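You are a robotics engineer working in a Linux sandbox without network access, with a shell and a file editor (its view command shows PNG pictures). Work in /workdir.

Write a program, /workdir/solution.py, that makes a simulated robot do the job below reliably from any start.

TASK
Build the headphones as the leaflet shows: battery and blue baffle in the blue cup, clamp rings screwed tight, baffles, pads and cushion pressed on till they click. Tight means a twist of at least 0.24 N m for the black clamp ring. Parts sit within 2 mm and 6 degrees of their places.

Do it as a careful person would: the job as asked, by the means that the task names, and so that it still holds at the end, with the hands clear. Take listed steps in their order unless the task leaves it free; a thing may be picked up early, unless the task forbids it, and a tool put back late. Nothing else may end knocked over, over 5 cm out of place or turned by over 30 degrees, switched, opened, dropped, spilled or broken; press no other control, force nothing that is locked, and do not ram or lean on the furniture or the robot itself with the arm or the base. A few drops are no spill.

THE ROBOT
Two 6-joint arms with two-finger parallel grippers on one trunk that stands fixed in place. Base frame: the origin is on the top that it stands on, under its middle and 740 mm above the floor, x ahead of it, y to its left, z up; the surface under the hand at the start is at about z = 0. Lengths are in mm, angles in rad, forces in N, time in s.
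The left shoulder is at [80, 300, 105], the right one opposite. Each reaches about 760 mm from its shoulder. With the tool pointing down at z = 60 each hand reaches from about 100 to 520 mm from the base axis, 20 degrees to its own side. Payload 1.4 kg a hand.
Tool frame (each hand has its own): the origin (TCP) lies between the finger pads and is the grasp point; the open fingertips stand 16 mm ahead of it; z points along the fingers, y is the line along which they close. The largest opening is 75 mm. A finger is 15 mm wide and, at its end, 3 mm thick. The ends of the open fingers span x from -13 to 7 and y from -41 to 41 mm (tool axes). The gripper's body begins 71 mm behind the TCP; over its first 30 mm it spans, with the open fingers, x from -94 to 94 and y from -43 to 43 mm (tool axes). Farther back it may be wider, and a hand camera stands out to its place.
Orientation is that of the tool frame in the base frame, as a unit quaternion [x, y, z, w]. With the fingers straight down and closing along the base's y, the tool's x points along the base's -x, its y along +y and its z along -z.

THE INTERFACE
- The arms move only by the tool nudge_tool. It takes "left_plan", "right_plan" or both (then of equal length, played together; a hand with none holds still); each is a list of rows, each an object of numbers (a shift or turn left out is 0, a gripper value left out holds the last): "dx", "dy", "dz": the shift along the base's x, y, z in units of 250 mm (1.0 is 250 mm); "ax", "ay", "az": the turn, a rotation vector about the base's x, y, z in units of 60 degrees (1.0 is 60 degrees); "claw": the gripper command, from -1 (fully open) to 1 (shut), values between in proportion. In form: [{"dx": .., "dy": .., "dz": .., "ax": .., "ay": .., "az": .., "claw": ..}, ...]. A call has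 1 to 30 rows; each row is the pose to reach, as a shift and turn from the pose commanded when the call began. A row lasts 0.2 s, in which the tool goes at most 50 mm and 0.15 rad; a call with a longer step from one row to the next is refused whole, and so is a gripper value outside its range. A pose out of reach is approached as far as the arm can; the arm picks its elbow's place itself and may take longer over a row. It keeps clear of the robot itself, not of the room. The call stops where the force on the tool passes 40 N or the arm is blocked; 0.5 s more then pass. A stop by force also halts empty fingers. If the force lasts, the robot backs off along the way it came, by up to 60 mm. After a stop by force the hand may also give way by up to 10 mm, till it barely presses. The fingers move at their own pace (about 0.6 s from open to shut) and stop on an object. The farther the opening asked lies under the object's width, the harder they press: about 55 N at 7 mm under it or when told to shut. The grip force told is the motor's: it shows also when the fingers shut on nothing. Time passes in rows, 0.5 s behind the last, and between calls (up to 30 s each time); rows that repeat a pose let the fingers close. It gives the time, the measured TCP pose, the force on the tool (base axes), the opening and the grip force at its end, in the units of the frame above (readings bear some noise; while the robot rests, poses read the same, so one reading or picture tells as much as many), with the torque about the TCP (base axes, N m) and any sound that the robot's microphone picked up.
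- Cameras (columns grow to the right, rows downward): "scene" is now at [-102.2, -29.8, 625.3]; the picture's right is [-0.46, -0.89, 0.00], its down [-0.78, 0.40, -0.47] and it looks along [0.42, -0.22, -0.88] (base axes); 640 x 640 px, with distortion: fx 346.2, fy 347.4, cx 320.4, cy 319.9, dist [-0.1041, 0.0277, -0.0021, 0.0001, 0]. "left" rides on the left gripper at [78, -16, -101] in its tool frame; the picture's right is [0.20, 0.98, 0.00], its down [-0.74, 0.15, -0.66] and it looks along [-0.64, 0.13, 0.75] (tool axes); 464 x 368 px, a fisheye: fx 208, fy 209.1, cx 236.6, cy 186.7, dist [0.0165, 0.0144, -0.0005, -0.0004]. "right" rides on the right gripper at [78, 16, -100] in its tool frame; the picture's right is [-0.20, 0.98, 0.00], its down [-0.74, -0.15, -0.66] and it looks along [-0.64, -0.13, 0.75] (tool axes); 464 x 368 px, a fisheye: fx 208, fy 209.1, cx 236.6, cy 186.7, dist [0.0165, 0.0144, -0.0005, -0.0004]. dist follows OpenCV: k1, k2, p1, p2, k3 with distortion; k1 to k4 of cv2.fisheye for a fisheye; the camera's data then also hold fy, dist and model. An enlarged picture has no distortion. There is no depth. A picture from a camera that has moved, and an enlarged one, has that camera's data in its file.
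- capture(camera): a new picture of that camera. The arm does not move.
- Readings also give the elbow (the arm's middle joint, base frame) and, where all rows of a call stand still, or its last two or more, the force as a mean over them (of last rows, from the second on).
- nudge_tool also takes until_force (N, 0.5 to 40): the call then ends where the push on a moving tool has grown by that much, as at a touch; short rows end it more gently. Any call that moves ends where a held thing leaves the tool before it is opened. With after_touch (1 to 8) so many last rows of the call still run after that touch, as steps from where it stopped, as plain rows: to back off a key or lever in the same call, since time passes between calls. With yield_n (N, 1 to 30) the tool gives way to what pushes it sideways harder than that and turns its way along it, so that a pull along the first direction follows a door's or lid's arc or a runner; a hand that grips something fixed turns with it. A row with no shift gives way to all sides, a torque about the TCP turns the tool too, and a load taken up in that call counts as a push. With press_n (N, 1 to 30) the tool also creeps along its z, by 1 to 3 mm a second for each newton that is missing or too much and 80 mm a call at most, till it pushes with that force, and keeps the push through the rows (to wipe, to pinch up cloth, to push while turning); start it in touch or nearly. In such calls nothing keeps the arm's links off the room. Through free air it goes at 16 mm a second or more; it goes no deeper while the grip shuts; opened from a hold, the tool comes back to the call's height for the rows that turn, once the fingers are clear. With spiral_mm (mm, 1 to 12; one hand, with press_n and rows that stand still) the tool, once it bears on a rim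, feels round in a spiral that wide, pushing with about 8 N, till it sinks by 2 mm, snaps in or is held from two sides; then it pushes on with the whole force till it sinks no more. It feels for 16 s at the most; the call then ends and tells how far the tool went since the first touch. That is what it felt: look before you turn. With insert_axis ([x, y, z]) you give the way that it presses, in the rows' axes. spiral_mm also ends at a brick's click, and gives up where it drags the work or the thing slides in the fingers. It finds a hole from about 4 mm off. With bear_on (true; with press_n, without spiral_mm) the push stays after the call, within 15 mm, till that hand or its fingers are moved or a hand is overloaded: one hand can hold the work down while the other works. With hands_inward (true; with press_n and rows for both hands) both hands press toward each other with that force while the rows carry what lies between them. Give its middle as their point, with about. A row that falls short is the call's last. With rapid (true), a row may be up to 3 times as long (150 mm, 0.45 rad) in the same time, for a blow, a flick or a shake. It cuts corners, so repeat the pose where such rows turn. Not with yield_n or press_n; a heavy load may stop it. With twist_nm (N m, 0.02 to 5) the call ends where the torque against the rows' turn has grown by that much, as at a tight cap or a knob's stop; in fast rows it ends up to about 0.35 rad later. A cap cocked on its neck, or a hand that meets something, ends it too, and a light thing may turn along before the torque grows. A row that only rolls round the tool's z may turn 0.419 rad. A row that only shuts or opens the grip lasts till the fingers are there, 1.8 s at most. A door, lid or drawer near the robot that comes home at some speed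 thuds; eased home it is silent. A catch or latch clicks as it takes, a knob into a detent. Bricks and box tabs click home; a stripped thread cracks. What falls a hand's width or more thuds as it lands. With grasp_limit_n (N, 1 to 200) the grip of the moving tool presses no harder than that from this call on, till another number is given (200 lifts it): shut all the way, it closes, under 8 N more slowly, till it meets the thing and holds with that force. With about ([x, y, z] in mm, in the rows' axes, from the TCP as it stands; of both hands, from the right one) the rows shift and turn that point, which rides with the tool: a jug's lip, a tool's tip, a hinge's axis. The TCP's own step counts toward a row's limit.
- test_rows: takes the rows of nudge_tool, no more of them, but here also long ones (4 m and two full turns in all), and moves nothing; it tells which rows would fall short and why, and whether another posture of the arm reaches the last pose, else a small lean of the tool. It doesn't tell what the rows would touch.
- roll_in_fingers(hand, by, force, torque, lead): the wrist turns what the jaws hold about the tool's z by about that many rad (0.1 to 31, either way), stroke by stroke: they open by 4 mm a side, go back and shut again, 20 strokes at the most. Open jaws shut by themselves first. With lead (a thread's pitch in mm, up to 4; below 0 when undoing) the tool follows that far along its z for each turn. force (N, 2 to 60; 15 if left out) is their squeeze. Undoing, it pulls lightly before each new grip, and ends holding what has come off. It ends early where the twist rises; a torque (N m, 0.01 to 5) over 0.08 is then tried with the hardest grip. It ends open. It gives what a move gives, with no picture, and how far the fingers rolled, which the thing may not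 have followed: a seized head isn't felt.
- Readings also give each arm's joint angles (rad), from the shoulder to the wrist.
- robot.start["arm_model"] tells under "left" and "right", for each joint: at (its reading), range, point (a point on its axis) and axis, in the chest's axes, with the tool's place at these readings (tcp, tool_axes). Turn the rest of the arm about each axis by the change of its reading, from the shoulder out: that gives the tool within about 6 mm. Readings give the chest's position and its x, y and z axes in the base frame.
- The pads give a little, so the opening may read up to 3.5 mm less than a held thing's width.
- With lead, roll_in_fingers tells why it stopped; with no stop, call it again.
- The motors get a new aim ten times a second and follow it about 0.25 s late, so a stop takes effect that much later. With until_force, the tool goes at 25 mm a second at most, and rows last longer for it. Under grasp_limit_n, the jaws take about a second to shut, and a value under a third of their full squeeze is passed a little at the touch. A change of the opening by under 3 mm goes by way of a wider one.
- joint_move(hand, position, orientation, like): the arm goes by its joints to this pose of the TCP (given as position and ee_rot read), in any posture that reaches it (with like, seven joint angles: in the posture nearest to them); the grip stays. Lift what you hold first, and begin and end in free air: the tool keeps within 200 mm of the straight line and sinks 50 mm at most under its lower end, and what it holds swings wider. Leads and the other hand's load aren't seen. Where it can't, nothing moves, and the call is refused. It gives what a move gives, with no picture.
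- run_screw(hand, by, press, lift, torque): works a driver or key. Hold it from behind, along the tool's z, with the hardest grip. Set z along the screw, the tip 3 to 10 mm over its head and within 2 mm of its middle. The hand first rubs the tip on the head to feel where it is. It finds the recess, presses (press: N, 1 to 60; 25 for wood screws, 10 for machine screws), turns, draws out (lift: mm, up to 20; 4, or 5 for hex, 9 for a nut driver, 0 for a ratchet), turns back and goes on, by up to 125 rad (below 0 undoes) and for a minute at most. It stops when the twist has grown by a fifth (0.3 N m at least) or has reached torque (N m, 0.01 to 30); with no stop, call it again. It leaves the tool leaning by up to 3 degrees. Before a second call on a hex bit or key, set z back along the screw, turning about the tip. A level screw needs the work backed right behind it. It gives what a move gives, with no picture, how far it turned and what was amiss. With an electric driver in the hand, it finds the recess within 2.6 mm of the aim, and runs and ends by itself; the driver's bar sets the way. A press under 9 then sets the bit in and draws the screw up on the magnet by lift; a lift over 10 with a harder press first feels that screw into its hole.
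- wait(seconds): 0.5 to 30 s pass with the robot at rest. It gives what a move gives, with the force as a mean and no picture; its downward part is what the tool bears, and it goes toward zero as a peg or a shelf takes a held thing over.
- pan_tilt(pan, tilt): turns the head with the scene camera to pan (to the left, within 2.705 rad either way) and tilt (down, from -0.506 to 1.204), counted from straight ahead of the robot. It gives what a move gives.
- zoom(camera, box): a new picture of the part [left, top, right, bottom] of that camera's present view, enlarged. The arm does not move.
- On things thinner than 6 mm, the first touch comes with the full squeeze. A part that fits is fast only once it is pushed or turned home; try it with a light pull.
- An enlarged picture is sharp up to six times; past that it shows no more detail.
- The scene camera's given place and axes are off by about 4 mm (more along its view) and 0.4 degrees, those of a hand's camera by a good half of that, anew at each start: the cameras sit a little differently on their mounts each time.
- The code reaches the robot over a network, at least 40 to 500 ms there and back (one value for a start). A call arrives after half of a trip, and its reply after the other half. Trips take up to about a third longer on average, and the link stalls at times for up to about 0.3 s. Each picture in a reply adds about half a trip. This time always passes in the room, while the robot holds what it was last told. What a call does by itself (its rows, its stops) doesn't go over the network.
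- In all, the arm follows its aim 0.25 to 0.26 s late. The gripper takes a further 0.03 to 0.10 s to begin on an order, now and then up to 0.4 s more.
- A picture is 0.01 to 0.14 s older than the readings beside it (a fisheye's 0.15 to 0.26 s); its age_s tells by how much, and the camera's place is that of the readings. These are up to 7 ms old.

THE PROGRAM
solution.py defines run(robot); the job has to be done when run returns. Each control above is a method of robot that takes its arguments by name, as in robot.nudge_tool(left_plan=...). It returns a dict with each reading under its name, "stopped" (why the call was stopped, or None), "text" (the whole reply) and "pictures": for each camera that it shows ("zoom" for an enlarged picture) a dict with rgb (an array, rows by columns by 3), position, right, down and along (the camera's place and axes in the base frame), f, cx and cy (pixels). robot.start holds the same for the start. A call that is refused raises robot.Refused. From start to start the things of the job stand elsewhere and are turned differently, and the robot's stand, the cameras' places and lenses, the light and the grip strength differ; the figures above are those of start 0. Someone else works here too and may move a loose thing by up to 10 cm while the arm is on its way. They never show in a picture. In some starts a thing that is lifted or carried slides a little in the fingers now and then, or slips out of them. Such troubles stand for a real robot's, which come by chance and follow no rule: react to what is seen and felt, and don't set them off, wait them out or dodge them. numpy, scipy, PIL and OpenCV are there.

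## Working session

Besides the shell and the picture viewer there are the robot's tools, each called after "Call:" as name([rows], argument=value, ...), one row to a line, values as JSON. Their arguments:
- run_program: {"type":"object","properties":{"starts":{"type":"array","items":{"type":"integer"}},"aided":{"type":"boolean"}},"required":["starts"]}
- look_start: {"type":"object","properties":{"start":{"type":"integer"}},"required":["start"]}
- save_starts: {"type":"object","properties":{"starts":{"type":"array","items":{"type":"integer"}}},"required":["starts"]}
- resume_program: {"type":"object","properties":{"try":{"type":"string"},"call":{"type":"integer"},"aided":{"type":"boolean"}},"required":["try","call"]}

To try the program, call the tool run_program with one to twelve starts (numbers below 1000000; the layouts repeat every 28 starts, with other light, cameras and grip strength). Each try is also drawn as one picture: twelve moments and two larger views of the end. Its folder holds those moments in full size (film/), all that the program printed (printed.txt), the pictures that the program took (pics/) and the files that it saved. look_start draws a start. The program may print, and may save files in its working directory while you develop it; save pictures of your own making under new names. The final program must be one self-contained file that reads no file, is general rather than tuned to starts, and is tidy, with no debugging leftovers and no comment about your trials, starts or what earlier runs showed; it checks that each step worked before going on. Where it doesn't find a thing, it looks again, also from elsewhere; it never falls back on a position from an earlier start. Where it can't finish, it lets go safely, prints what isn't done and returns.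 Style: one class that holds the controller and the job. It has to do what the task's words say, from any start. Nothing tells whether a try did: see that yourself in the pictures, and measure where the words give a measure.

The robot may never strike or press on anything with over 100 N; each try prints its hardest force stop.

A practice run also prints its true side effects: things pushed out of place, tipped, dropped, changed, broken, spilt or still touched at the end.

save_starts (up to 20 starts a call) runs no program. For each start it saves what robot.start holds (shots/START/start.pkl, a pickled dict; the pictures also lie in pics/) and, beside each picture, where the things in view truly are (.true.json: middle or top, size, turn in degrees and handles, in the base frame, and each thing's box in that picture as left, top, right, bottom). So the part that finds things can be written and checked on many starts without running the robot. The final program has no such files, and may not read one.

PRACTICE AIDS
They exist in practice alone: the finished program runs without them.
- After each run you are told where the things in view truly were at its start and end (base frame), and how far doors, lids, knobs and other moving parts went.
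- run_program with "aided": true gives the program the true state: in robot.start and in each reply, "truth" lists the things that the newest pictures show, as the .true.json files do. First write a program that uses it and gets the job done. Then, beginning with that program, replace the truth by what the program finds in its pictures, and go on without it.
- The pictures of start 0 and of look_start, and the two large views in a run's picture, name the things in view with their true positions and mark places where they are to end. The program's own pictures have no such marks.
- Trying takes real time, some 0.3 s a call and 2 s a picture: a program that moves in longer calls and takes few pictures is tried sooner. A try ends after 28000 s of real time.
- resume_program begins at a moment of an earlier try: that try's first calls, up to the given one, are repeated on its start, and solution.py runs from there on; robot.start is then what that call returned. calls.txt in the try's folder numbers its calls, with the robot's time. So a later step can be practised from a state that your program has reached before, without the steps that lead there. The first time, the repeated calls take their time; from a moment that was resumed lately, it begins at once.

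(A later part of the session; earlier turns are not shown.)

```bash
cd /workdir && cat src/70_look.py src/80_find.py
```

```text
    # ------------------------------------------------------------ looking

    def picture(self, camera, view, point=None, radius=None):
        """A new picture from the camera of a view: all of it, or enlarged on a ball round a point."""
        if point is None:
            lens = self.call('capture', camera=camera)['pictures'][camera]
        else:
            size = np.array(view.lens['rgb'].shape[1::-1])
            half = min(radius * view.lens['f'] / norm(point - view.pose[:3, 3]), size.min() / 2)
            middle = np.clip(project(view, point), half, size - half)
            box = np.r_[middle - half, middle + half].round().astype(int).tolist()
            lens = self.call('zoom', camera=camera, box=box)['pictures']['zoom']
        return Record(lens=lens, pose=camera_pose(lens) if camera == 'scene' else view.pose, blockers=[],
                      softened={}, rgb=cv2.GaussianBlur(lens['rgb'].astype(np.float32), (0, 0), .7))

    def look(self, arm, point=None, radius=None):
        """A picture from a hand."""
        T, opening = self.tool(arm), arm.opening
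        view = self.picture(arm.name, Record(lens=arm.lens, pose=T @ arm.mount), point, radius)
        view.blockers = [lambda points: hand_distance(carry(inv(T), points), opening) - .6]
        return view

    def face(self, point):
        """Turns the head toward a point and takes a picture."""
        x, y, z = point - self.robot.start['pictures']['scene']['position'] * [1, 0, 1]
        self.call('pan_tilt', pan=float(np.arctan2(y, x + 60)), tilt=float(min(np.arctan2(-z, np.hypot(x, y)), 1.2)))
        return self.picture('scene', None)

    def find_fingers(self, arm):
        """Corrects the camera's place on the hand by where it sees the open fingertips."""
        T, rows = self.tool(arm), tip_outline(75)
        view = self.look(arm, carry(T, TIP / 2), 52)
        start = slide(view, lambda *_: rows, T, 8)[0]
        found = fit(view, lambda *_: rows, start, spread(3, 3, 3, .003, .003, .003), (5, 3, 2, 1.5), mean=T)
        if found.score > .6:
            arm.mount = inv(found.pose) @ view.pose
        return found.score > .6

    def forget(self, arm, share):
        """The local rest of an arm's error changes as the arm moves: lets go of a share of it."""
        local, keep = slice(arm.span.stop - 6, arm.span.stop), np.ones(33)
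        keep[local] = 1 - share
        self.error, self.doubt = self.error * keep, self.doubt * np.outer(keep, keep)
        self.doubt[local, local] += spread(*ARM_SIGMAS[9:]) * (1 - (1 - share) ** 2)

    def fix(self, arm, view, place):
        """Corrects the errors of an arm and of the frame by where the arm's view shows a place."""
        T, model, tool = self.place_pose(place), self.models[place], self.tool(arm)
        slope = np.array([twist(inv(T) @ tool @ inv(self.tool(arm, error=error)) @ self.place_pose(place, error))
                          for error in self.error + 1e-4 * np.eye(33)]).T / 1e-4
        prior = slope @ self.doubt @ slope.T
        starts = T, slide(view, model, T, 5 + 2 * np.sqrt(prior[0, 0] + prior[1, 1]))[0]
        found = max((fit(view, model, start, prior * 4, reaches, mean=T) for start in starts
                     for reaches in ((8, 5, 3, 2, 1.5), (3, 2, 1.5))), key=lambda found: found.score)
        if found.score < .45 or found.count < 30:
            return False
        found = fit(view, model, found.pose, prior, (2, 1.5), mean=T)
        gain = self.doubt @ slope.T @ inv(prior)
        self.error = self.error + gain @ twist(inv(T) @ found.pose)
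        self.doubt = self.doubt - gain @ (prior - inv(inv(prior) + found.info)) @ gain.T
        view.pose = self.tool(arm) @ arm.mount
        return True

    def calibrate(self, arm):
        """Learns how an arm and its camera truly stand, from views of the cups in several postures."""
        near, far = sorted(TINT, key=lambda place: norm(self.place_pose(place)[:2, 3] - arm.chain.base))
        fingers, fixes = False, 0
        for place, roll in (near, .01), (far, .8), (near, -.9), (far, -.5), (near, .6):
            point = carry(self.place_pose(place), OVER)
            self.hover([arm], point, (65, 110, 170), roll)
            fingers = fingers or self.find_fingers(arm)
            self.forget(arm, 1)
            fixes += fingers and self.fix(arm, self.look(arm, point, 60 if fixes else 85), place)
            if fixes == 3:
                arm.calibrated = True
                return
        raise Setback(f'the {arm.name} hand does not make out the cups')

    def see(self, arm, part):
        """Finds a loose part from close by.  Returns its pose as the arm sees it."""
        kind = part.kind
        view = self.look(arm, middle(part), kind.radius + 22)
        view.blockers += [blocker(model, T) for model, T in self.obstacles(part)[1:]
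                          if norm(T[:3, 3] - middle(part)) < 120]
        guesses = [part.pose] + ([] if part.sure else self.guesses(kind, middle(part)))
        found = locate(view, kind, guesses, 14, (5, 5, 4, .06, .06, .15))
        if found.score < .45:
            self.drop(part)
            self.search(self.look(arm), self.table_points(middle(part) - 130, middle(part) + 130))
            raise Setback(f'the {part.name} is not where it was')
        seen = aligned(kind, found.pose, part.pose)
        lying = self.rest(kind, seen)
        part.pose, part.sure, part.merit = lying if abs(lying - seen)[2, 3] < 3 else seen, True, 2
        return seen

    def feel(self, arm):
        if abs(arm.opening + 1 - arm.width) > 5:
            raise Setback(f'the {arm.part.name} is not in the fingers')

    def check_hold(self, arm, view):
        """Notices if the part in a hand sits otherwise than was thought."""
        self.feel(arm)
        kind, T = arm.part.kind, self.tool(arm) @ arm.held
        still = fit(view, kind.model, T, spread(.1, .1, .1, .002, .002, .002), (2, 1.5))
        found = locate(view, kind, [T], 6, (1.5, 1.5, 1.5, .05, .05, .05))
        if found.score > max(still.score + .1, .35):
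            arm.held = inv(self.tool(arm)) @ found.pose

    def sight(self, arm, place, share):
        """Looks at a place and at the part held over it.  Returns the tool's pose at which that part is seated."""
        kind = arm.part.kind
        self.forget(arm, share)
        view = self.look(arm, carry(self.place_pose(place), OVER), 90 if place == 'band' else 60)
        view.blockers.append(blocker(self.models[place], self.place_pose(place)))
        self.check_hold(arm, view)
        view.blockers[-1] = blocker(kind.model, self.tool(arm) @ arm.held)
        if not self.fix(arm, view, place) and share == 1:
            self.doubt[30:, 30:] += spread(2, 2, .02)
            raise Setback(f'the place of the {arm.part.name} is not to be made out')
        return aligned(kind, self.place_pose(place) @ kind.seat, self.tool(arm) @ arm.held) @ inv(arm.held)

    def examine(self, arm, part, place):
        """Finds how a part lies at its place.  Tells whether it is seated there."""
        kind = part.kind
        self.forget(arm, .7)
        view = self.look(arm, carry(self.place_pose(place), OVER), 90 if place == 'band' else 60)
        view.blockers.append(blocker(kind.model, part.pose))
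        self.fix(arm, view, place)
        view.blockers[-1] = blocker(self.models[place], self.place_pose(place))
        seat = aligned(kind, self.place_pose(place) @ kind.seat, part.pose)
        found = locate(view, kind, [part.pose, seat, pose((0, 0, kind.entry)) @ seat], 6, (2, 2, 2, .05, .05, .05))
        part.pose, part.sure = found.pose, found.score > .4
        off = change(aligned(kind, seat, found.pose), found.pose)
        slack = 1.5 if kind.clicks and self.clicked else 1
        return part.sure and norm(off[:2]) < 2 * slack and off[2] < kind.proud + 1.3 * slack and norm(off[3:]) < .07

    # ------------------------------------------------------------ finding things

    def table_points(self, low, high):
        """A grid on the board and the table between two corners, but for the cups and the leaflet."""
        points = grid(low, high)
        points[:, 2] = BOARD_TOP * on_board(self.board, points)
        x, y, _ = abs(carry(inv(self.place_pose('blue')), points) + [0, 66, 0]).T
        ahead = carry(inv(self.board), points)[:, 0]
        return points[(np.hypot(x, y - 66) > 45) & ((ahead < 160) | (y > 230))]

    def in_sight(self, view, points):
        """Which points are in a view and not behind an arm."""
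        camera = view.pose[:3, 3]
        seen = in_frame(view, project(view, points), 25)
        links = np.vstack([np.vstack([skeleton(arm.chain, arm.q), carry(self.tool(arm), hand_points(0)[-26:])])
                           for arm in self.arms]) - camera
        links = links[norm(links, axis=1) > 150]
        rays, lengths = unit(points - camera), norm(points - camera, axis=1)
        for link in links:
            along = np.clip(rays @ link, 0, lengths)
            seen &= link @ link + along * (along - 2 * rays @ link) > 40 ** 2
        seen[seen] = unblocked(view, points[seen])
        return seen

    def fit_frame(self, view, guesses):
        found = locate(view, Record(model=FRAME, symmetry=1), guesses, 25, (15, 15, 8, .01, .01, .08))
        T = found.pose
        ray = T[:3, 3] - view.pose[:3, 3]
        return pose(T[:3, 3] + ray * (BOARD_TOP - T[2, 3]) / ray[2]) @ yaw(np.arctan2(T[1, 0], T[0, 0])), found.score

    def find_frame(self):
        """Finds the headphone frame by its dark cups: first roughly, then with the arms out of the way."""
        for y in 0, -250, 250:
            whole = self.face(np.array([330., y, 0]))
            points = grid((120, -600), (520, 600)) + OVER + [0, 0, BOARD_TOP]
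            spots = likely_spots(whole, CUP, points[in_frame(whole, project(whole, points))])
            for _, (point, _) in zip(range(5), spots):
                view = self.picture('scene', whole, point + [50, 0, 0], 210)
                guesses = [pose((*point[:2], BOARD_TOP)) @ yaw(angle) @ inv(PLACES[place])
                           for place in TINT for angle in (0, -.15, .15)]
                board, score = self.fit_frame(view, guesses)
                if score > .3:
                    self.board = board
                    for arm in self.arms:
                        self.park(arm)
                    view = self.picture('scene', self.face(board[:3, 3]), board[:3, 3], 160)
                    self.board, score = self.fit_frame(view, [board])
                    if score > .6:
                        self.doubt[30:, 30:] = spread(1, 1, .01)
                        return
                    break
        self.board = None
        raise Setback('the headphone frame is not to be seen')

    def guesses(self, kind, point):
        """The ways in which a part may lie at a point: flat, or tipped over a near edge of the board."""
        tips = [np.eye(4)]
        for angle in np.arange(4) * pi / 2:
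            out, axis = (self.board @ yaw(angle))[:3, :2].T
            if np.diff(on_board(self.board, point + np.outer([-kind.radius - 6, 14], out)) * 1) < 0:
                tips += [pose(turn=axis * np.arctan(slope / kind.radius)) for slope in (5, 10, 17)]
        turns = np.arange(12 // kind.symmetry or 1) * pi / 6
        return [self.rest(kind, pose(point) @ tip @ yaw(angle) @ pose(turn=(0, lean, 0)) @ pose(-kind.middle))
                for tip in tips for angle in turns for lean in kind.leans]

    def missing(self, name):
        return sum(step[0] == name for step in self.steps) - sum(part.name == name for part in self.loose)

    def note(self, name, T, merit):
        """Enters a part that was seen, unless better ones were seen in its place or of its kind."""
        kind = KINDS[name]
        part = Record(name=name, kind=kind, pose=T, merit=merit, sure=False)
        rivals = [other for other in self.loose if norm(middle(other) - middle(part)) < max(kind.slim, other.kind.slim)]
        if all(other.merit < merit for other in rivals):
            self.loose = [other for other in self.loose if not any(other is rival for rival in rivals)] + [part]
            if self.missing(name) < 0:
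                self.drop(min((other for other in self.loose if other.name == name), key=lambda other: other.merit))

    def drop(self, part):
        self.loose = [other for other in self.loose if other is not part]

    def search(self, view, points):
        """Notes the parts that a view shows at some points.  Tells which of the points it shows."""
        seen = self.in_sight(view, points)
        for name, kind in KINDS.items():
            spots = likely_spots(view, kind, points[seen] + [0, 0, .8 * kind.height], self.board)
            for _, (point, likeness) in zip(range(3 * (name in dict(self.steps))), spots):
                if any(norm(middle(part) - point) < part.kind.slim + 8 and part.merit > 1.45 for part in self.loose):
                    continue
                found = locate(view, kind, self.guesses(kind, point), kind.radius / 3 + 5, (5, 5, 5, .05, .05, .2))
                T = found.pose
                for _ in range(2):
                    ray = T[:3, 3] - view.pose[:3, 3]
                    T = pose(ray * (self.rest(kind, T) - T)[2, 3] / ray[2]) @ T
                if found.score > .3 and found.score + likeness > 1.15:
                    self.note(name, T, found.score + likeness)
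        return seen

    def survey(self, wanted):
        """Looks for the parts: from the head, then with the hands where the head can't see and, if one of the
        wanted kind is still missing, everywhere."""
        for arm in self.arms:
            self.park(arm)
        points = self.table_points((-70, self.board[1, 3] - 500), (660, self.board[1, 3] + 500))
        whole, unseen = self.face(self.board[:3, 3]), np.ones(len(points), bool)
        for x, y in product((-220, 80), (-300, 0, 300)):
            unseen &= ~self.search(self.picture('scene', whole, carry(self.board, np.array([x, y, 0])), 230), points)
        for todo, names in (unseen, list(KINDS)), (np.ones(len(points), bool), [wanted]):
            todo &= (points[:, 0] > -20) & (points[:, 0] < 620) & (abs(points[:, 1] - self.board[1, 3]) < 450)
            while todo.sum() > 150 and any(self.missing(name) > 0 for name in names):
                few = points[todo][::todo.sum() // 300 + 1]
                point = few[np.exp(-(norm(few[:, None] - few, axis=-1) / 90) ** 2).sum(1).argmax()]
                gap = norm(points - point, axis=1)
                todo &= gap > 50
                try:
                    arm = self.hover(self.arms, point, (110, 150))
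                except Setback:
                    self.recover()
                else:
                    todo[gap < 220] &= ~self.search(self.look(arm), points[gap < 220]) | (gap[gap < 220] > 170)
```

```bash
cd /workdir && cat src/90_job.py
```

```text
    # ------------------------------------------------------------ handling

    def choose(self, name, place):
        """The part for a place: one that already lies there, else the one on that side."""
        if self.missing(name) > 0:
            self.survey(name)
        parts, T = [part for part in self.loose if part.name == name], self.place_pose(place)
        if not parts:
            raise Setback(f'no {name} is to be seen')
        return max(parts, key=lambda part: (norm(middle(part) - T[:3, 3]) < 70, middle(part)[1] * PLACES[place][1, 3]))

    def approach(self, part, goal):
        """Brings a hand over a part.  Returns the grip to take, the part's pose as seen, and the pose at which it
        has to be set down on its way (None if that grip takes it to its goal)."""
        for _ in range(4):
            options, stop = self.options(part.kind, part.pose, goal, part), None
            if not options and not part.sure:
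                self.see(self.hover(self.arms, middle(part), (65, 100)), part)
                continue
            if not options:
                stop = self.stopover(part, goal)
                options = self.options(part.kind, part.pose, pose((0, 0, 1.5)) @ stop, part)
            option = self.travel(options, 75)
            seen = self.see(option.arm, part)
            T = part.pose @ option.hold
            if norm(change(option.pose, T) * LEVER) < 30:
                if self.strain(option.arm, T[None], 35, option.width + 10, part)[0] < option.pick + 1.5:
                    return option, seen, stop
        raise Setback(f'no sure grip on the {part.name}')

    def pick(self, part, option, seen):
        """Takes up a part from just over it, after one more look."""
        arm, kind = option.arm, part.kind
        T = seen @ option.hold
        above = carry(seen, kind.skin)[:, 2].max() - carry(T, TIP)[2] + 8
        self.glide(arm, backed_off(T, above), 12, option.width + 10)
        seen = self.see(arm, part)
        if norm(change(T, seen @ option.hold) * LEVER) > 12:
            raise Setback(f'the {part.name} has moved')
        self.glide(arm, seen @ option.hold, 4)
        self.settle(arm, seen @ option.hold)
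        self.jaws(arm, 0)
        arm.part, arm.held, arm.width, part.sure = part, inv(self.tool(arm)) @ seen, option.width, False
        self.feel(arm)
        self.glide(arm, pose((0, 0, 22)) @ self.tool(arm), 7)
        self.feel(arm)
        T = self.tool(arm) @ arm.held
        view = self.look(arm, carry(T, kind.middle), kind.radius + 12)
        found = locate(view, kind, [T], 5, (1.5, 1.5, 1.5, .04, .04, .04))
        if found.score > .35:
            arm.held = inv(self.tool(arm)) @ found.pose

    def bring(self, arm, goal, rise):
        """Carries the part in a hand to rise mm over a pose."""
        poses = goal @ symmetries(arm.part.kind) @ inv(arm.held)
        self.travel(self.ranked(arm, poses, self.strain(arm, poses, rise, arm.width + 3, arm.part, True), rise))
        self.feel(arm)

    def let_go(self, arm):
        """Opens the fingers a little, draws them off the part and opens them fully."""
        part, arm.part = arm.part, None
        part.pose = self.tool(arm) @ arm.held
        self.relax(arm)
        self.jaws(arm, arm.width + 5)
        self.glide(arm, backed_off(self.tool(arm), 38), 8)
        self.jaws(arm, 75)
        return part

    def set_down(self, arm, goal):
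        kind = arm.part.kind
        self.bring(arm, goal, 15)
        self.check_hold(arm, self.look(arm, carry(self.tool(arm) @ arm.held, kind.middle), kind.radius + 12))
        self.glide(arm, aligned(kind, goal, self.tool(arm) @ arm.held) @ inv(arm.held), 3)
        self.let_go(arm)

    def put_aside(self, arm):
        """Sets the part in a hand down on a free spot of the board."""
        part = arm.part
        part.pose = self.tool(arm) @ arm.held
        lean = min(part.kind.leans, key=lambda lean: abs(lean - tilt(part.pose)))
        goals = np.array([self.rest(part.kind, pose(spot) @ yaw(k * pi / 3) @ pose(turn=(0, lean, 0))
                                    @ pose(-part.kind.middle)) for spot in self.free_spots(part)[:60] for k in range(6)])
        costs = self.strain(arm, pose((0, 0, 1.5)) @ goals @ inv(arm.held), 20, arm.width + 10, part)
        self.set_down(arm, goals[(costs + np.arange(len(goals)) / 200).argmin()])

    def press(self, arm, T):
        """Presses down at a tool pose, ever harder, till something clicks."""
        for force in 8, 14, 20, 26:
            if not self.clicked:
                self.follow(arm, self.trace(arm, [T] * 3), push=force)

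    def insert(self, arm, place):
        """Seats the part in a hand, and lifts it off and tries again while it is seen to stay proud."""
        kind = arm.part.kind
        self.bring(arm, self.place_pose(place) @ kind.seat, kind.entry + 12)
        T = self.sight(arm, place, 1)
        for _ in range(3):
            self.clicked = False
            self.glide(arm, pose((0, 0, kind.entry + 3)) @ T, 4)
            T = self.sight(arm, place, .5)
            if place == 'band':             # the cushion's thick side, which hangs lower, is led by the band
                for shift in (-2, 0, 29), (-2, 0, 22), (1.5, 0, 21):
                    self.glide(arm, pose(shift) @ T, 2)
                self.wiggle(arm, T, 21, 12, 2)
                self.glide(arm, pose((0, 0, -2)) @ T, 2)
            else:
                self.wiggle(arm, T, kind.entry + 1, kind.proud - 2.5, 3.5)
            self.doubt[30:, 30:] += spread(.7, .7, .004)
            if kind.clicks:
                self.press(arm, self.tool(arm))
                if self.clicked:
                    return
            T = self.sight(arm, place, .5)
            if not kind.clicks and change(T, self.tool(arm))[2] < kind.proud + 1.2:
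                return
            self.glide(arm, pose((0, 0, kind.entry + 6)) @ T, 4)
            T = self.sight(arm, place, .5)
        self.put_aside(arm)
        raise Setback('a part does not go into its place')

    def assemble(self, name, place):
        """Brings a part to its place, by way of a stopover if no one grip can, and checks that it sits there."""
        kind = KINDS[name]
        for _ in range(5):
            arm = next((arm for arm in self.arms if arm.part), None)
            if arm is None:
                part = self.choose(name, place)
                option, seen, stop = self.approach(part, self.place_pose(place) @ kind.seat)
                arm = option.arm
                self.pick(part, option, seen)
                if stop is not None:
                    self.set_down(arm, stop)
                    continue
            self.insert(arm, place)
            part = self.let_go(arm)
            if not self.examine(arm, part, place):
                raise Setback(f'the {name} does not sit in its place')
            self.drop(part)
            if place != 'band' and kind.seat[2, 3] > 20:
                seated = shifted(kind.model, kind.seat[:3, 3], kind.clicks)
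                self.models[place] = shape(*self.models[place].solids, *seated)
            return
        raise Setback(f'the {name} does not get to its place')

    # ------------------------------------------------------------ screwing

    def ring_poses(self, arm, place):
        """Upright tool poses round the ring of a cup, 0.1 rad apart, in the order in which they screw it down."""
        ring = self.place_pose(place) @ KINDS['ring'].seat
        outward = np.arctan2(*(ring[:2, 3] - arm.chain.base)[::-1])
        grip = grip_pose(pose((0, 0, 7)), 0)
        return np.array([pose(ring[:3, 3]) @ yaw(outward - angle) @ grip for angle in np.arange(-13, 14) * .1])

    def grip_ring(self, arm, place):
        """Brings the open fingers to the beginning of a stroke and shuts them on the ring."""
        self.forget(arm, .7)
        self.fix(arm, self.look(arm, carry(self.place_pose(place), OVER), 60), place)
        poses = self.ring_poses(arm, place)
        self.glide(arm, poses[0], 5, 64)
        self.settle(arm, poses[0])
        self.jaws(arm, 0, 25)
        if abs(arm.opening - 53) > 4:
            raise Setback('the clamp ring is not between the fingers')
        self.follow(arm, self.trace(arm, poses[[0, 0]]), push=10)
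        return poses

    def screw(self, place):
        """Runs the ring of a cup down, bearing on it so that its baffle stays clicked in, and tightens it."""
        arm = min(self.arms, key=lambda arm: norm(self.place_pose(place)[:2, 3] - arm.chain.base))
        self.travel([Record(arm=arm, pose=self.ring_poses(arm, place)[0], rise=25)], 64)
        self.clicked, stiff = True, False
        for _ in range(9):
            poses = self.grip_ring(arm, place)
            if stiff:                       # the proof: a slow short turn has to meet the full twist
                path = self.trace(arm, [moved(poses[0], change(poses[0], poses[1]) * .4 * k) for k in range(1, 21)])
                tight = self.follow(arm, path, push=10, twist_nm=PROOF_TWIST)
            else:
                tight = self.follow(arm, self.trace(arm, poses[1:]), push=10, twist_nm=RUN_TWIST)
            done, stiff = stiff and tight, tight
            self.doubt[30:, 30:] += spread(.7, .7, .008)
            self.press(arm, self.tool(arm))
            self.relax(arm)
            self.jaws(arm, 64)
            if done and self.clicked:
                break
            here = norm(change(poses, self.tool(arm))[:, 3:], axis=1).argmin()
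            self.follow(arm, self.trace(arm, pose((0, 0, 3)) @ poses[here::-1]))
        else:
            raise Setback('a clamp ring does not get tight')
        self.glide(arm, pose((0, 0, 35)) @ self.tool(arm), 8)
        self.anchor(arm)

    # ------------------------------------------------------------ the job

    def recover(self):
        """After a setback: lets go of what isn't properly held, and draws low hands up."""
        for arm in self.arms:
            if arm.part and abs(arm.opening + 1 - arm.width) > 5:
                part, arm.part = arm.part, None
                part.pose = self.rest(part.kind, self.tool(arm) @ arm.held)
            if not arm.part and arm.opening < 70:
                self.jaws(arm, arm.opening + 8)
            if carry(self.tool(arm), TIP)[2] < 70:
                self.call('nudge_tool', **{arm.name + '_plan': [{'dz': k * .032} for k in range(1, 6)]})
                arm.adrift = True
            if arm.adrift:
                self.anchor(arm)

    def attempt(self, action, *arguments):
        """Does a step, anew after each setback."""
        self.shunned = []
        for tries_left in range(7, -1, -1):
            try:
                if tries_left < 7:
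                    self.recover()
                return action(*arguments)
            except Setback:
                if not tries_left:
                    raise

    def prepare(self):
        if self.board is None:
            for arm in self.arms:
                self.anchor(arm)
            self.find_frame()
        for arm in self.arms:
            if not arm.calibrated:
                self.calibrate(arm)
        self.survey(self.steps[0][0])

    def withdraw(self):
        for arm in self.arms:
            if arm.part:
                self.put_aside(arm)
        for arm in self.arms:
            self.park(arm)

    def do_steps(self):
        while self.steps:
            name, place = self.steps[0]
            if name == 'screw':
                self.attempt(self.screw, place)
            else:
                self.attempt(self.assemble, name, place)
            self.steps.pop(0)

    def build(self):
        try:
            self.attempt(self.prepare)
            self.do_steps()
            print('The headphones are built.')
        except Setback as setback:
            print(f'Gave up, as {setback}.  Not done:', ', '.join(f'{name} ({place})' for name, place in self.steps))
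        try:
            self.recover()
            if self.board is not None:
                self.attempt(self.withdraw)
        except Setback as setback:
            print(f'The hands are not drawn back, as {setback}.')


def run(robot):
    HeadphoneBuilder(robot).build()
```

```bash
cd /workdir && cat dev/core.py dev/lab.py dev/lg dev/vm.py dev/truths.py; cat solution.py; ls runs | tail; du -sh runs; df -h . | tail -1
```

```text
import glob,pickle,sys,os
_src=''.join(open(f).read() for f in sorted(glob.glob('/workdir/src/*.py')))
import linecache; linecache.cache['SRC']=(len(_src),None,_src.splitlines(True),'SRC'); exec(compile(_src,'SRC','exec'))
from mont import mont
np.set_printoptions(precision=2,suppress=True,linewidth=220)
def V(c):
    v=Record(lens={k:c[k] for k in c if k!='rgb'},raw=c['rgb'],rgb=cv2.GaussianBlur(c['rgb'].astype(np.float32),(0,0),.7),pose=axes_pose(c['position'],[c['right'],c['down'],c['along']]),blockers=[])
    return v
def drawv(v,items,scale=1.5,flip=True):
    im=cv2.resize(np.clip(getattr(v,'raw',v.rgb),0,255).astype(np.uint8),None,fx=scale,fy=scale,interpolation=cv2.INTER_CUBIC)
    for m,T in items:
        rows=m(v,T) if callable(m) else outline(v,m,T)
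        if not len(rows): continue
        for u,w in zip((project(v,carry(T,rows[:,:3]))+.5)*scale-.5,rows[:,6:9]): cv2.circle(im,(int(u[0]*16),int(u[1]*16)),12,(0,255,0) if w.any() else (255,0,255),-1,cv2.LINE_AA,4)
    return np.ascontiguousarray(im[::-1,::-1]) if flip else im
def loadv(tag):
    C=[]
    for n in(2,22,23,14):
        for p in pickle.load(open(f'/workdir/runs/006_start{n}/data.pkl','rb'))['pics']:
            if tag in p['tag']: v=V(p); v.n=n; v.P=p['P']; v.tag=p['tag']; v.true=[t for t in p['truth'] if norm(np.array(t['centre'])-p['P'])<3]; C.append(v)
    return C
def bundle(C,build,g,free,its=6,prior=spread(20,20,20,.1,.1,.1),reaches=(4,3,2,2,1.5,1.5,1.5,1.5,1.5,1.5),quiet=False):
    """C: views with .T ; build(g dict)->shape"""
    g=dict(g); ng=len(free); h=np.array([.01]*3+[1e-4]*3)
    def pts(m,v,T,idx,flip):
        e=m.edges[idx]; sight=unit(e[:,:3]-carry(inv(T),v.pose[:3,3])); side=unit(np.cross(e[:,3:6],sight))*flip
        return e[:,:3]+e[:,12:13]*side
    for it in range(its):
        n=ng+6*len(C); A=np.zeros((n,n)); B=np.zeros(n); rs=[]; m=build(g); ms=[]
        for k in free:
            for d in(.002,-.002,.0002,-.0002):
                mm=build({**g,k:g[k]+d})
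                if len(mm.edges)==len(m.edges): break
            ms.append((mm,d))
        for k,v in enumerate(C):
            T=v.T; rows=outline(v,m,T,2000); U,N,ok=find_edges(v,rows,T,reaches[it]); ok=ok>1.5; rows,U,N=rows[ok],U[ok],N[ok]
            e=m.edges; sight=unit(e[:,:3]-carry(inv(T),v.pose[:3,3])); side=unit(np.cross(e[:,3:6],sight)); fl=np.where(dot(side,e[:,6:9]+e[:,9:12])<0,-1,1)[:,None]
            from scipy.spatial import cKDTree
            idx=cKDTree(e[:,:3]+e[:,12:13]*side*fl).query(rows[:,:3])[1]
            f=lambda x,mm:dot(project(v,carry(T@pose(x[:3],x[3:]),pts(mm,v,T,idx,fl[idx])))-U,N)
            z=np.zeros(6); r=f(z,m); J=np.stack([(f(z,mm)-r)/d for mm,d in ms]+[(f(np.eye(6)[j]*h[j],m)-r)/h[j] for j in range(6)],1)
            w=1/(1+(r/max(reaches[it]/3,.5))**2); I=np.r_[:ng,ng+6*k:ng+6*k+6]
            A[np.ix_(I,I)]+=J.T@(J*w[:,None]); B[I]+=J.T@(w*r); rs.append(r)
        A+=np.diag(np.r_[np.ones(ng)*2,np.tile(1/np.diag(prior),len(C))]); x=-np.linalg.solve(A,B)
        for j,k in enumerate(free): g[k]+=x[j]
        for k,v in enumerate(C): v.T=v.T@pose(x[ng+6*k:ng+6*k+3],x[ng+6*k+3:ng+6*k+6])
    sd=np.sqrt(np.diag(inv(A))[:ng])
    print(', '.join('%s=%.2f(%.2f)'%(k,g[k],s) for k,s in zip(free,sd)),'med',np.median(abs(np.concatenate(rs))).round(3)); return g
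def multi(v,m,T,prior,starts,reach=50):
    o=[fit(v,m,slide(v,m,T@s,reach),prior,most=150) for s in starts]; b=max(o,key=lambda f:f.score)
    return fit(v,m,b.pose,prior,(3,2,1.5))
def bundle2(C,build,g,free,reaches=(5,4,3,2,2,1.5,1.5,1.5),sig=(1.,1,1,.004,.004,1e-4),common=(5,5,5,.003,.003,1e-4),only=None):
    """views carry .T0 (nominal pose of the shape); poses = T0 * (common + own)"""
    from scipy.spatial import cKDTree
    g=dict(g); ng=len(free); h=np.array([.01]*3+[1e-4]*3); X=np.array([getattr(v,'x',np.zeros(6)) for v in C]); c=X.mean(0); W=1/np.square(sig); g={k:x+.0137 for k,x in g.items()}
    def pts(m,v,T,idx,flip):
        e=m.edges[idx]; sight=unit(e[:,:3]-carry(inv(T),v.pose[:3,3])); return e[:,:3]+e[:,12:13]*unit(np.cross(e[:,3:6],sight))*flip
    for reach in reaches:
        n=ng+6+6*len(C); A=np.zeros((n,n)); B=np.zeros(n); rs=[]; m=build(g); ms=[]
        for k in free:
            for d in(.002,-.002,.0002,-.0002):
                mm=build({**g,k:g[k]+d})
                if len(mm.edges)==len(m.edges): break
            ms.append((mm,d))
        for k,v in enumerate(C):
            P=lambda x:v.T0@pose(x[:3],x[3:]); T=P(X[k]); rows=outline(v,m,T,2000); U,N,ok=find_edges(v,rows,T,reach); ok=ok>1.5; rows,U,N=rows[ok],U[ok],N[ok]
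            e=m.edges; sight=unit(e[:,:3]-carry(inv(T),v.pose[:3,3])); side=unit(np.cross(e[:,3:6],sight)); fl=np.where(dot(side,e[:,6:9]+e[:,9:12])<0,-1,1)[:,None]
            idx=cKDTree(e[:,:3]+e[:,12:13]*side*fl).query(rows[:,:3])[1]
            f=lambda x,mm:dot(project(v,carry(P(X[k]+x),pts(mm,v,T,idx,fl[idx])))-U,N)
            z=np.zeros(6); r=f(z,m); J=np.stack([(f(z,mm)-r)/d for mm,d in ms]+[(f(np.eye(6)[j]*h[j],m)-r)/h[j] for j in range(6)],1)
            w=.3/(1+(r/max(reach/3,.5))**2); o=ng+6+6*k; I=np.r_[:ng,o:o+6]; A[np.ix_(I,I)]+=J.T@(J*w[:,None]); B[I]+=J.T@(w*r); rs.append(r)
            Jp=np.c_[-np.eye(6),np.eye(6)]; I=np.r_[ng:ng+6,o:o+6]; A[np.ix_(I,I)]+=Jp.T@(Jp*W[:,None]); B[I]+=Jp.T@(W*(X[k]-c))
        A[:ng,:ng]+=np.eye(ng); A[ng:ng+6,ng:ng+6]+=np.diag(1/np.square(common)); B[ng:ng+6]+=c/np.square(common); x=-np.linalg.solve(A,B)
        for j,k in enumerate(free): g[k]+=x[j]
        c=c+x[ng:ng+6]; X=X+x[ng+6:].reshape(-1,6)
    for v,x in zip(C,X): v.x=x; v.T=v.T0@pose(x[:3],x[3:])
    sd=np.sqrt(np.diag(inv(A))[:ng]); print(', '.join('%s=%.2f(%.2f)'%(k,g[k],s) for k,s in zip(free,sd)),'med',np.median(abs(np.concatenate(rs))).round(3),'common',c*[1,1,1,57,57,57],'sd',X.std(0)*[1,1,1,57,57,57]); return g
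def section(C,rr,zz,path,scale=14,near=None):
    """edge evidence for circles (r,z) about the shape's axis"""
    a=np.linspace(0,2*pi,120,endpoint=False); R,Z=np.meshgrid(rr,zz); S=np.zeros(R.shape)
    for v in C:
        P=np.stack([R[...,None]*np.cos(a),R[...,None]*np.sin(a),Z[...,None]+0*a],-1); u=project(v,carry(v.T,P)); t=unit(np.roll(u,-1,2)-np.roll(u,1,2)); n=np.stack([t[...,1],-t[...,0]],-1)
        d=norm(sample(v.rgb,u+.6*n)-sample(v.rgb,u-.6*n),axis=-1); S+=np.sqrt(np.minimum(d,40)).mean(-1)
    S=(S-S.min())/np.ptp(S); k=scale*(rr[1]-rr[0]); im=cv2.applyColorMap(cv2.resize((S[::-1]**1.5*255).astype(np.uint8),None,fx=k,fy=k,interpolation=cv2.INTER_CUBIC),cv2.COLORMAP_INFERNO)
    for r in range(int(np.ceil(rr[0]/5))*5,int(rr[-1]),5): x=int((r-rr[0])*scale+k/2); cv2.line(im,(x,0),(x,im.shape[0]),(90,90,90)); cv2.putText(im,str(r),(x+2,12),0,.4,(255,255,255))
    for z in range(int(np.ceil(zz[0]/5))*5,int(zz[-1]),5): y=int((zz[-1]-z)*scale+k/2); cv2.line(im,(0,y),(im.shape[1],y),(90,90,90)); cv2.putText(im,str(z),(2,y-2),0,.4,(255,255,255))
    cv2.imwrite(path,im)
from core import *
import time,traceback
NAMES={'battery':'battery','module':'module','felt':'felt','blue baffle':'blue baffle','red baffle':'red baffle','driver':'driver','grille':'grille','clamp':'ring','ear pad':'pad','cushion':'cushion'}
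D6=np.array([1,1,1,57.3,57.3,57.3])
def kind_of(t): return next((n for k,n in NAMES.items() if k in t['name']),None)
def true_pose(t):
    n=kind_of(t); return pose(t['centre'])@yaw(np.radians(t['yaw'])+(pi/2 if n=='cushion' else 0))@pose(-KINDS[n].middle)
class Base(HeadphoneBuilder):
    def __init__(s,robot):
        s.start_log(robot); super().__init__(robot)
    def start_log(s,robot):
        s.log=[]; s.views=[]; s.truth=robot.start.get('truth'); s.n=int(os.getcwd().split('start')[-1].split('_')[0]); s.f=open('log.txt','w'); s.tag=''
    def p(s,*a): print('[%d %.0f]'%(len(s.log),s.readings['time_s']),*a,file=s.f,flush=True)
    def call(s,c,**k):
        r=super().call(c,**k)
        if r.get('truth'): s.truth=r['truth']
        s.log.append(dict(c=c,k=k,r={a:b for a,b in r.items() if a!='pictures'},q=[a.q for a in s.arms],aim=[a.aim for a in s.arms]))
        known=('taken','time_s','left_','right_','chest','head','text','pictures','truth','stopped')
        ex={a:b for a,b in r.items() if not a.startswith(known) and 'joints allow' not in a and 'times; it has' not in a}
        if c!='test_rows' and (ex or r.get('stopped')): s.p('  !',c,r.get('stopped'),ex)
        if c=='test_rows' and 'fall short' in r['text']: s.p('  ! test',r['text'][:160])
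        return r
    def picture(s,camera,view,point=None,radius=None):
        v=super().picture(camera,view,point,radius); v.i=len(s.log); v.raw=v.lens['rgb']; s.last_view=v
        arm=[a for a in s.arms if a.name==camera]
        s.views.append(dict(i=v.i,cam=camera,pose=v.pose,lens={k:x for k,x in v.lens.items() if k!='rgb'},tag=s.tag,point=point,qs=[a.q for a in s.arms],error=s.error,truth=s.truth,**(dict(q=arm[0].q,tool=s.tool(arm[0]),mount=arm[0].mount,opening=arm[0].opening,held=arm[0].held) if arm else {})))
        return v
    def show(s,v,items,tag=''): cv2.imwrite('v%03d_%s.jpg'%(v.i,tag),drawv(v,items,1,v.rgb.shape[0]!=640)[...,::-1],[1,88])
    def save(s): pickle.dump(dict(log=s.log,views=s.views,board=s.board,error=s.error,doubt=s.doubt,chains=[a.chain for a in s.arms]),open('data.pkl','wb'))

def loadrun(name):
    d='/workdir/runs/'+name; D=Record(**pickle.load(open(d+'/data.pkl','rb'))); D.dir=d; D.n=int(name.split('start')[-1].split('_')[0]); return D
def getv(D,m):
    f=sorted(glob.glob(D.dir+'/pics/*.png'),key=lambda f:int(os.path.basename(f).split('_')[0]))[-len(D.views):][[x['i'] for x in D.views].index(m['i'])]; raw=cv2.imread(f)[...,::-1].copy()
    v=Record(**m); v.raw=raw; v.lens=dict(v.lens,rgb=raw); v.rgb=cv2.GaussianBlur(raw.astype(np.float32),(0,0),.7); v.blockers=[]; v.softened={}
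    if 'tool' in m: v.blockers=[lambda p:hand_distance(carry(inv(m['tool']),p),m['opening'])-.6]
    return v

STATE=('error','doubt','arms','board','loose','models','steps','clicked','shunned')
class Lab(Base):
    """the real program with logging, pictures and checkpoints"""
    stop_at=None
    @classmethod
    def make(cls,robot):
        if robot.start['time_s']<1: return cls(robot)
        b=cls.__new__(cls); b.start_log(robot); b.robot=robot
        fs=glob.glob('/workdir/runs/*_start%d/ck/*.pkl'%b.n); f=min(fs,key=lambda f:(round(abs(float(os.path.basename(f)[:-4])-robot.start['time_s']),1),-os.path.getmtime(f)))
        st=pickle.load(open(f,'rb')); robot.start.setdefault('pictures',{})['scene']=st.pop('scene'); b.__dict__.update(st); b.read(robot.start); b.p('resumed',f,b.steps[:1]); b.resumed=True
        for p in b.loose: p.kind=KINDS[p.name]
        return b
    def ck(s):
        os.makedirs('ck',exist_ok=True); st={k:getattr(s,k) for k in STATE}; st['scene']={'position':s.robot.start['pictures']['scene']['position']}
        pickle.dump(st,open('ck/%.1f.pkl'%s.readings['time_s'],'wb'))
    def attempt(s,action,*a):
        if action.__name__=='prepare' and getattr(s,'resumed',0): return
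        if s.stop_at is not None and len(STEPS)-len(s.steps)>=s.stop_at and a: raise Setback('stop_at')
        if a: s.call('wait',seconds=.5); s.ck()
        s.p('STEP',action.__name__,*a,'cpu %.0f'%time.process_time()); s.tag=str(a[0] if a else '')
        def act(*a):
            try: return action(*a)
            except Setback as e: s.p('SETBACK',e,[f.name for f in traceback.extract_tb(e.__traceback__)][2:-1]); raise
        return super().attempt(act,*a)
    def near(s,name,p,r=60): return [(t['centre'],t['tilt']) for t in s.truth or [] if kind_of(t)==name and norm(np.array(t['centre'][:2])-p[:2])<r]
    def fit_frame(s,v,g): r=super().fit_frame(v,g); s.p('frame',r[0][:2,3],'%.2f %.2f'%(np.degrees(np.arctan2(r[0][1,0],r[0][0,0])),r[1])); return r
    def survey(s,w):
        n=len(s.views); super().survey(w); s.p('survey',len(s.views)-n,'views; missing',{k:s.missing(k) for k in KINDS if s.missing(k)},[(p.name,round(float(p.merit),2)) for p in s.loose if p.merit<1.4])
    def find_fingers(s,arm): m=arm.mount; r=super().find_fingers(arm); s.p('fingers',arm.name,r,change(m,arm.mount)[:3],'%.2f'%LAST[0].score); return r
    def fix(s,arm,v,place):
        T=inv(s.place_pose(place))@s.tool(arm); r=super().fix(arm,v,place); d=change(T,inv(s.place_pose(place))@s.tool(arm))*D6
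        s.p(' fix',place,r,'%.2f'%LAST[0].score,d[:3].round(1),'%.1f'%norm(d[3:]),'F',(s.error[30:]*[1,1,57.3]).round(1))
        if not arm.part: s.show(v,[(s.models[place],s.place_pose(place))],'fix')
        return r
    def see(s,arm,part):
        P=part.pose; n=len(s.views); s.first=None
        try: r=super().see(arm,part); s.p(' see',part.name,arm.name,'%.2f'%LAST[0].score,(change(P,r)*D6).round(1),'tilt %.0f'%np.degrees(tilt(r)),'dz %.1f'%(r-s.rest(part.kind,r))[2,3]); s.show(s.last_view,[(part.kind.model,r)],'see'); return r
        except Setback: s.p(' see FAILED',part.name,middle(part),s.near(part.name,middle(part),150)); raise
    def approach(s,part,goal):
        o,seen,stop=r=super().approach(part,goal); s.p(' option',o.arm.name,'cost %.1f pick %.1f pitch %.2f'%(o.cost,o.pick,tilt(o.hold@pose(turn=(pi,0,0)))),'at',middle(part).round(),'stop',None if stop is None else stop[:3,3].round()); return r
    def pick(s,part,o,seen):
        super().pick(part,o,seen); a=o.arm; s.p(' held %.2f'%LAST[0].score,(change(inv(o.hold),a.held)*D6).round(1),a.opening); s.show(s.last_view,[(part.kind.model,s.tool(a)@a.held)],'held')
    def check_hold(s,arm,v):
        H=arm.held; super().check_hold(arm,v)
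        if arm.held is not H: s.p(' SLID %.2f'%LAST[0].score,(change(H,arm.held)*D6).round(1))
    def sight(s,arm,place,share):
        try: T=super().sight(arm,place,share); s.p(' off',(change(T@arm.held,s.tool(arm)@arm.held)*D6).round(1)); return T
        finally: v=s.last_view; v.blockers=v.blockers[:1]; s.show(v,[(s.models[place],s.place_pose(place)),(arm.part.kind.model,s.tool(arm)@arm.held)],'sight')
    def examine(s,arm,part,place):
        r=super().examine(arm,part,place); K=part.kind; S=aligned(K,s.place_pose(place)@K.seat,part.pose)
        s.p('EXAMINE',part.name,r,'%.2f'%LAST[0].score,(change(S,part.pose)*D6).round(1),s.near(part.name,S[:3,3])); s.show(s.last_view,[(K.model,part.pose)],'exam'); return r
    def grip_ring(s,arm,place):
        r=super().grip_ring(arm,place); s.p(' ring',arm.name,arm.opening,[(t['name'][:6],t['centre'],t['yaw']) for t in s.truth or [] if ('clamp' in t['name'] or 'baffle' in t['name']) and norm(np.array(t['centre'][:2])-s.place_pose(place)[:2,3])<30]); return r
    def follow(s,arm,path,*a,**k):
        q=arm.q; r=super().follow(arm,path,*a,**k)
        if 'twist_nm' in k: s.p(' stroke',k['twist_nm'],r,'dq6 %.2f'%(arm.q[5]-q[5]),s.readings[arm.name+'_torque'],s.readings[arm.name+'_force'])
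        return r
import core
LAST=[None]; _fit=core.fit
def _logged(*a,**k): LAST[0]=_fit(*a,**k); return LAST[0]
core.fit=_logged
def lab_run(robot,stop_at=None,cls=Lab):
    b=cls.make(robot); b.stop_at=stop_at
    try: b.build()
    except Exception: b.p(traceback.format_exc()[-1200:])
    finally:
        b.p('END cpu %.0f'%time.process_time(),b.steps[:1]); b.save(); robot.pan_tilt(pan=2.5,tilt=-.5)
#!/bin/bash
grep -v "${2:- fix True\|place cost}" /workdir/runs/$1*/log.txt | sed 's/\.0,/,/g; s/\.0)/)/g; s/\.0]/]/g; s/  */ /g; s/\. / /g; s/\[ /[/g' | cut -c1-${3:-200}
import sys,glob,cv2; sys.path.insert(0,'/workdir/dev')
from mont import mont
d=sys.argv[1]; pats=sys.argv[2].split(','); cols=int(sys.argv[3]) if len(sys.argv)>3 else 4; size=int(sys.argv[4]) if len(sys.argv)>4 else 380
fs=[f for p in pats for f in sorted(glob.glob('/workdir/runs/%s/v%s*.jpg'%(d,p)))]
mont([cv2.imread(f) for f in fs],cols,'/tmp/a.png',size=size,labels=[f.split('/')[-1][:-4] for f in fs],bgr=True)
import pickle,numpy as np,json,glob
def truths(n):
    T={}
    for f in glob.glob(f'/workdir/shots/{n}/**/*.true.json',recursive=True):
        d=json.load(open(f)); d=d if isinstance(d,list) else d.get('things',d)
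        for t in d: T[(t['name'],tuple(t['centre']))]=t
    T=list(T.values()); B=[t for t in T if 'board' in t['name']]; F=[t for t in T if 'frame' in t['name']]; b=[t for t in T if 'battery' in t['name']]
    F=np.array(F[0]['centre'][:2]) if F else np.array(B[0]['centre'][:2])+[8,0] if B else np.array(b[0]['centre'][:2])+[130,-150]
    return F,T
import os,sys; os.environ['OMP_NUM_THREADS']=os.environ['OPENBLAS_NUM_THREADS']='1'; sys.path.insert(0,'/workdir/dev')
from lab import lab_run
def run(robot): lab_run(robot,3)
024_start33
024_start35
024_start39
024_start42
024_start45
024_start49
024_start50
024_start54
025_start46
025_start48
666M	runs
/dev/vda        252G  2.4G   79G   3% /
```

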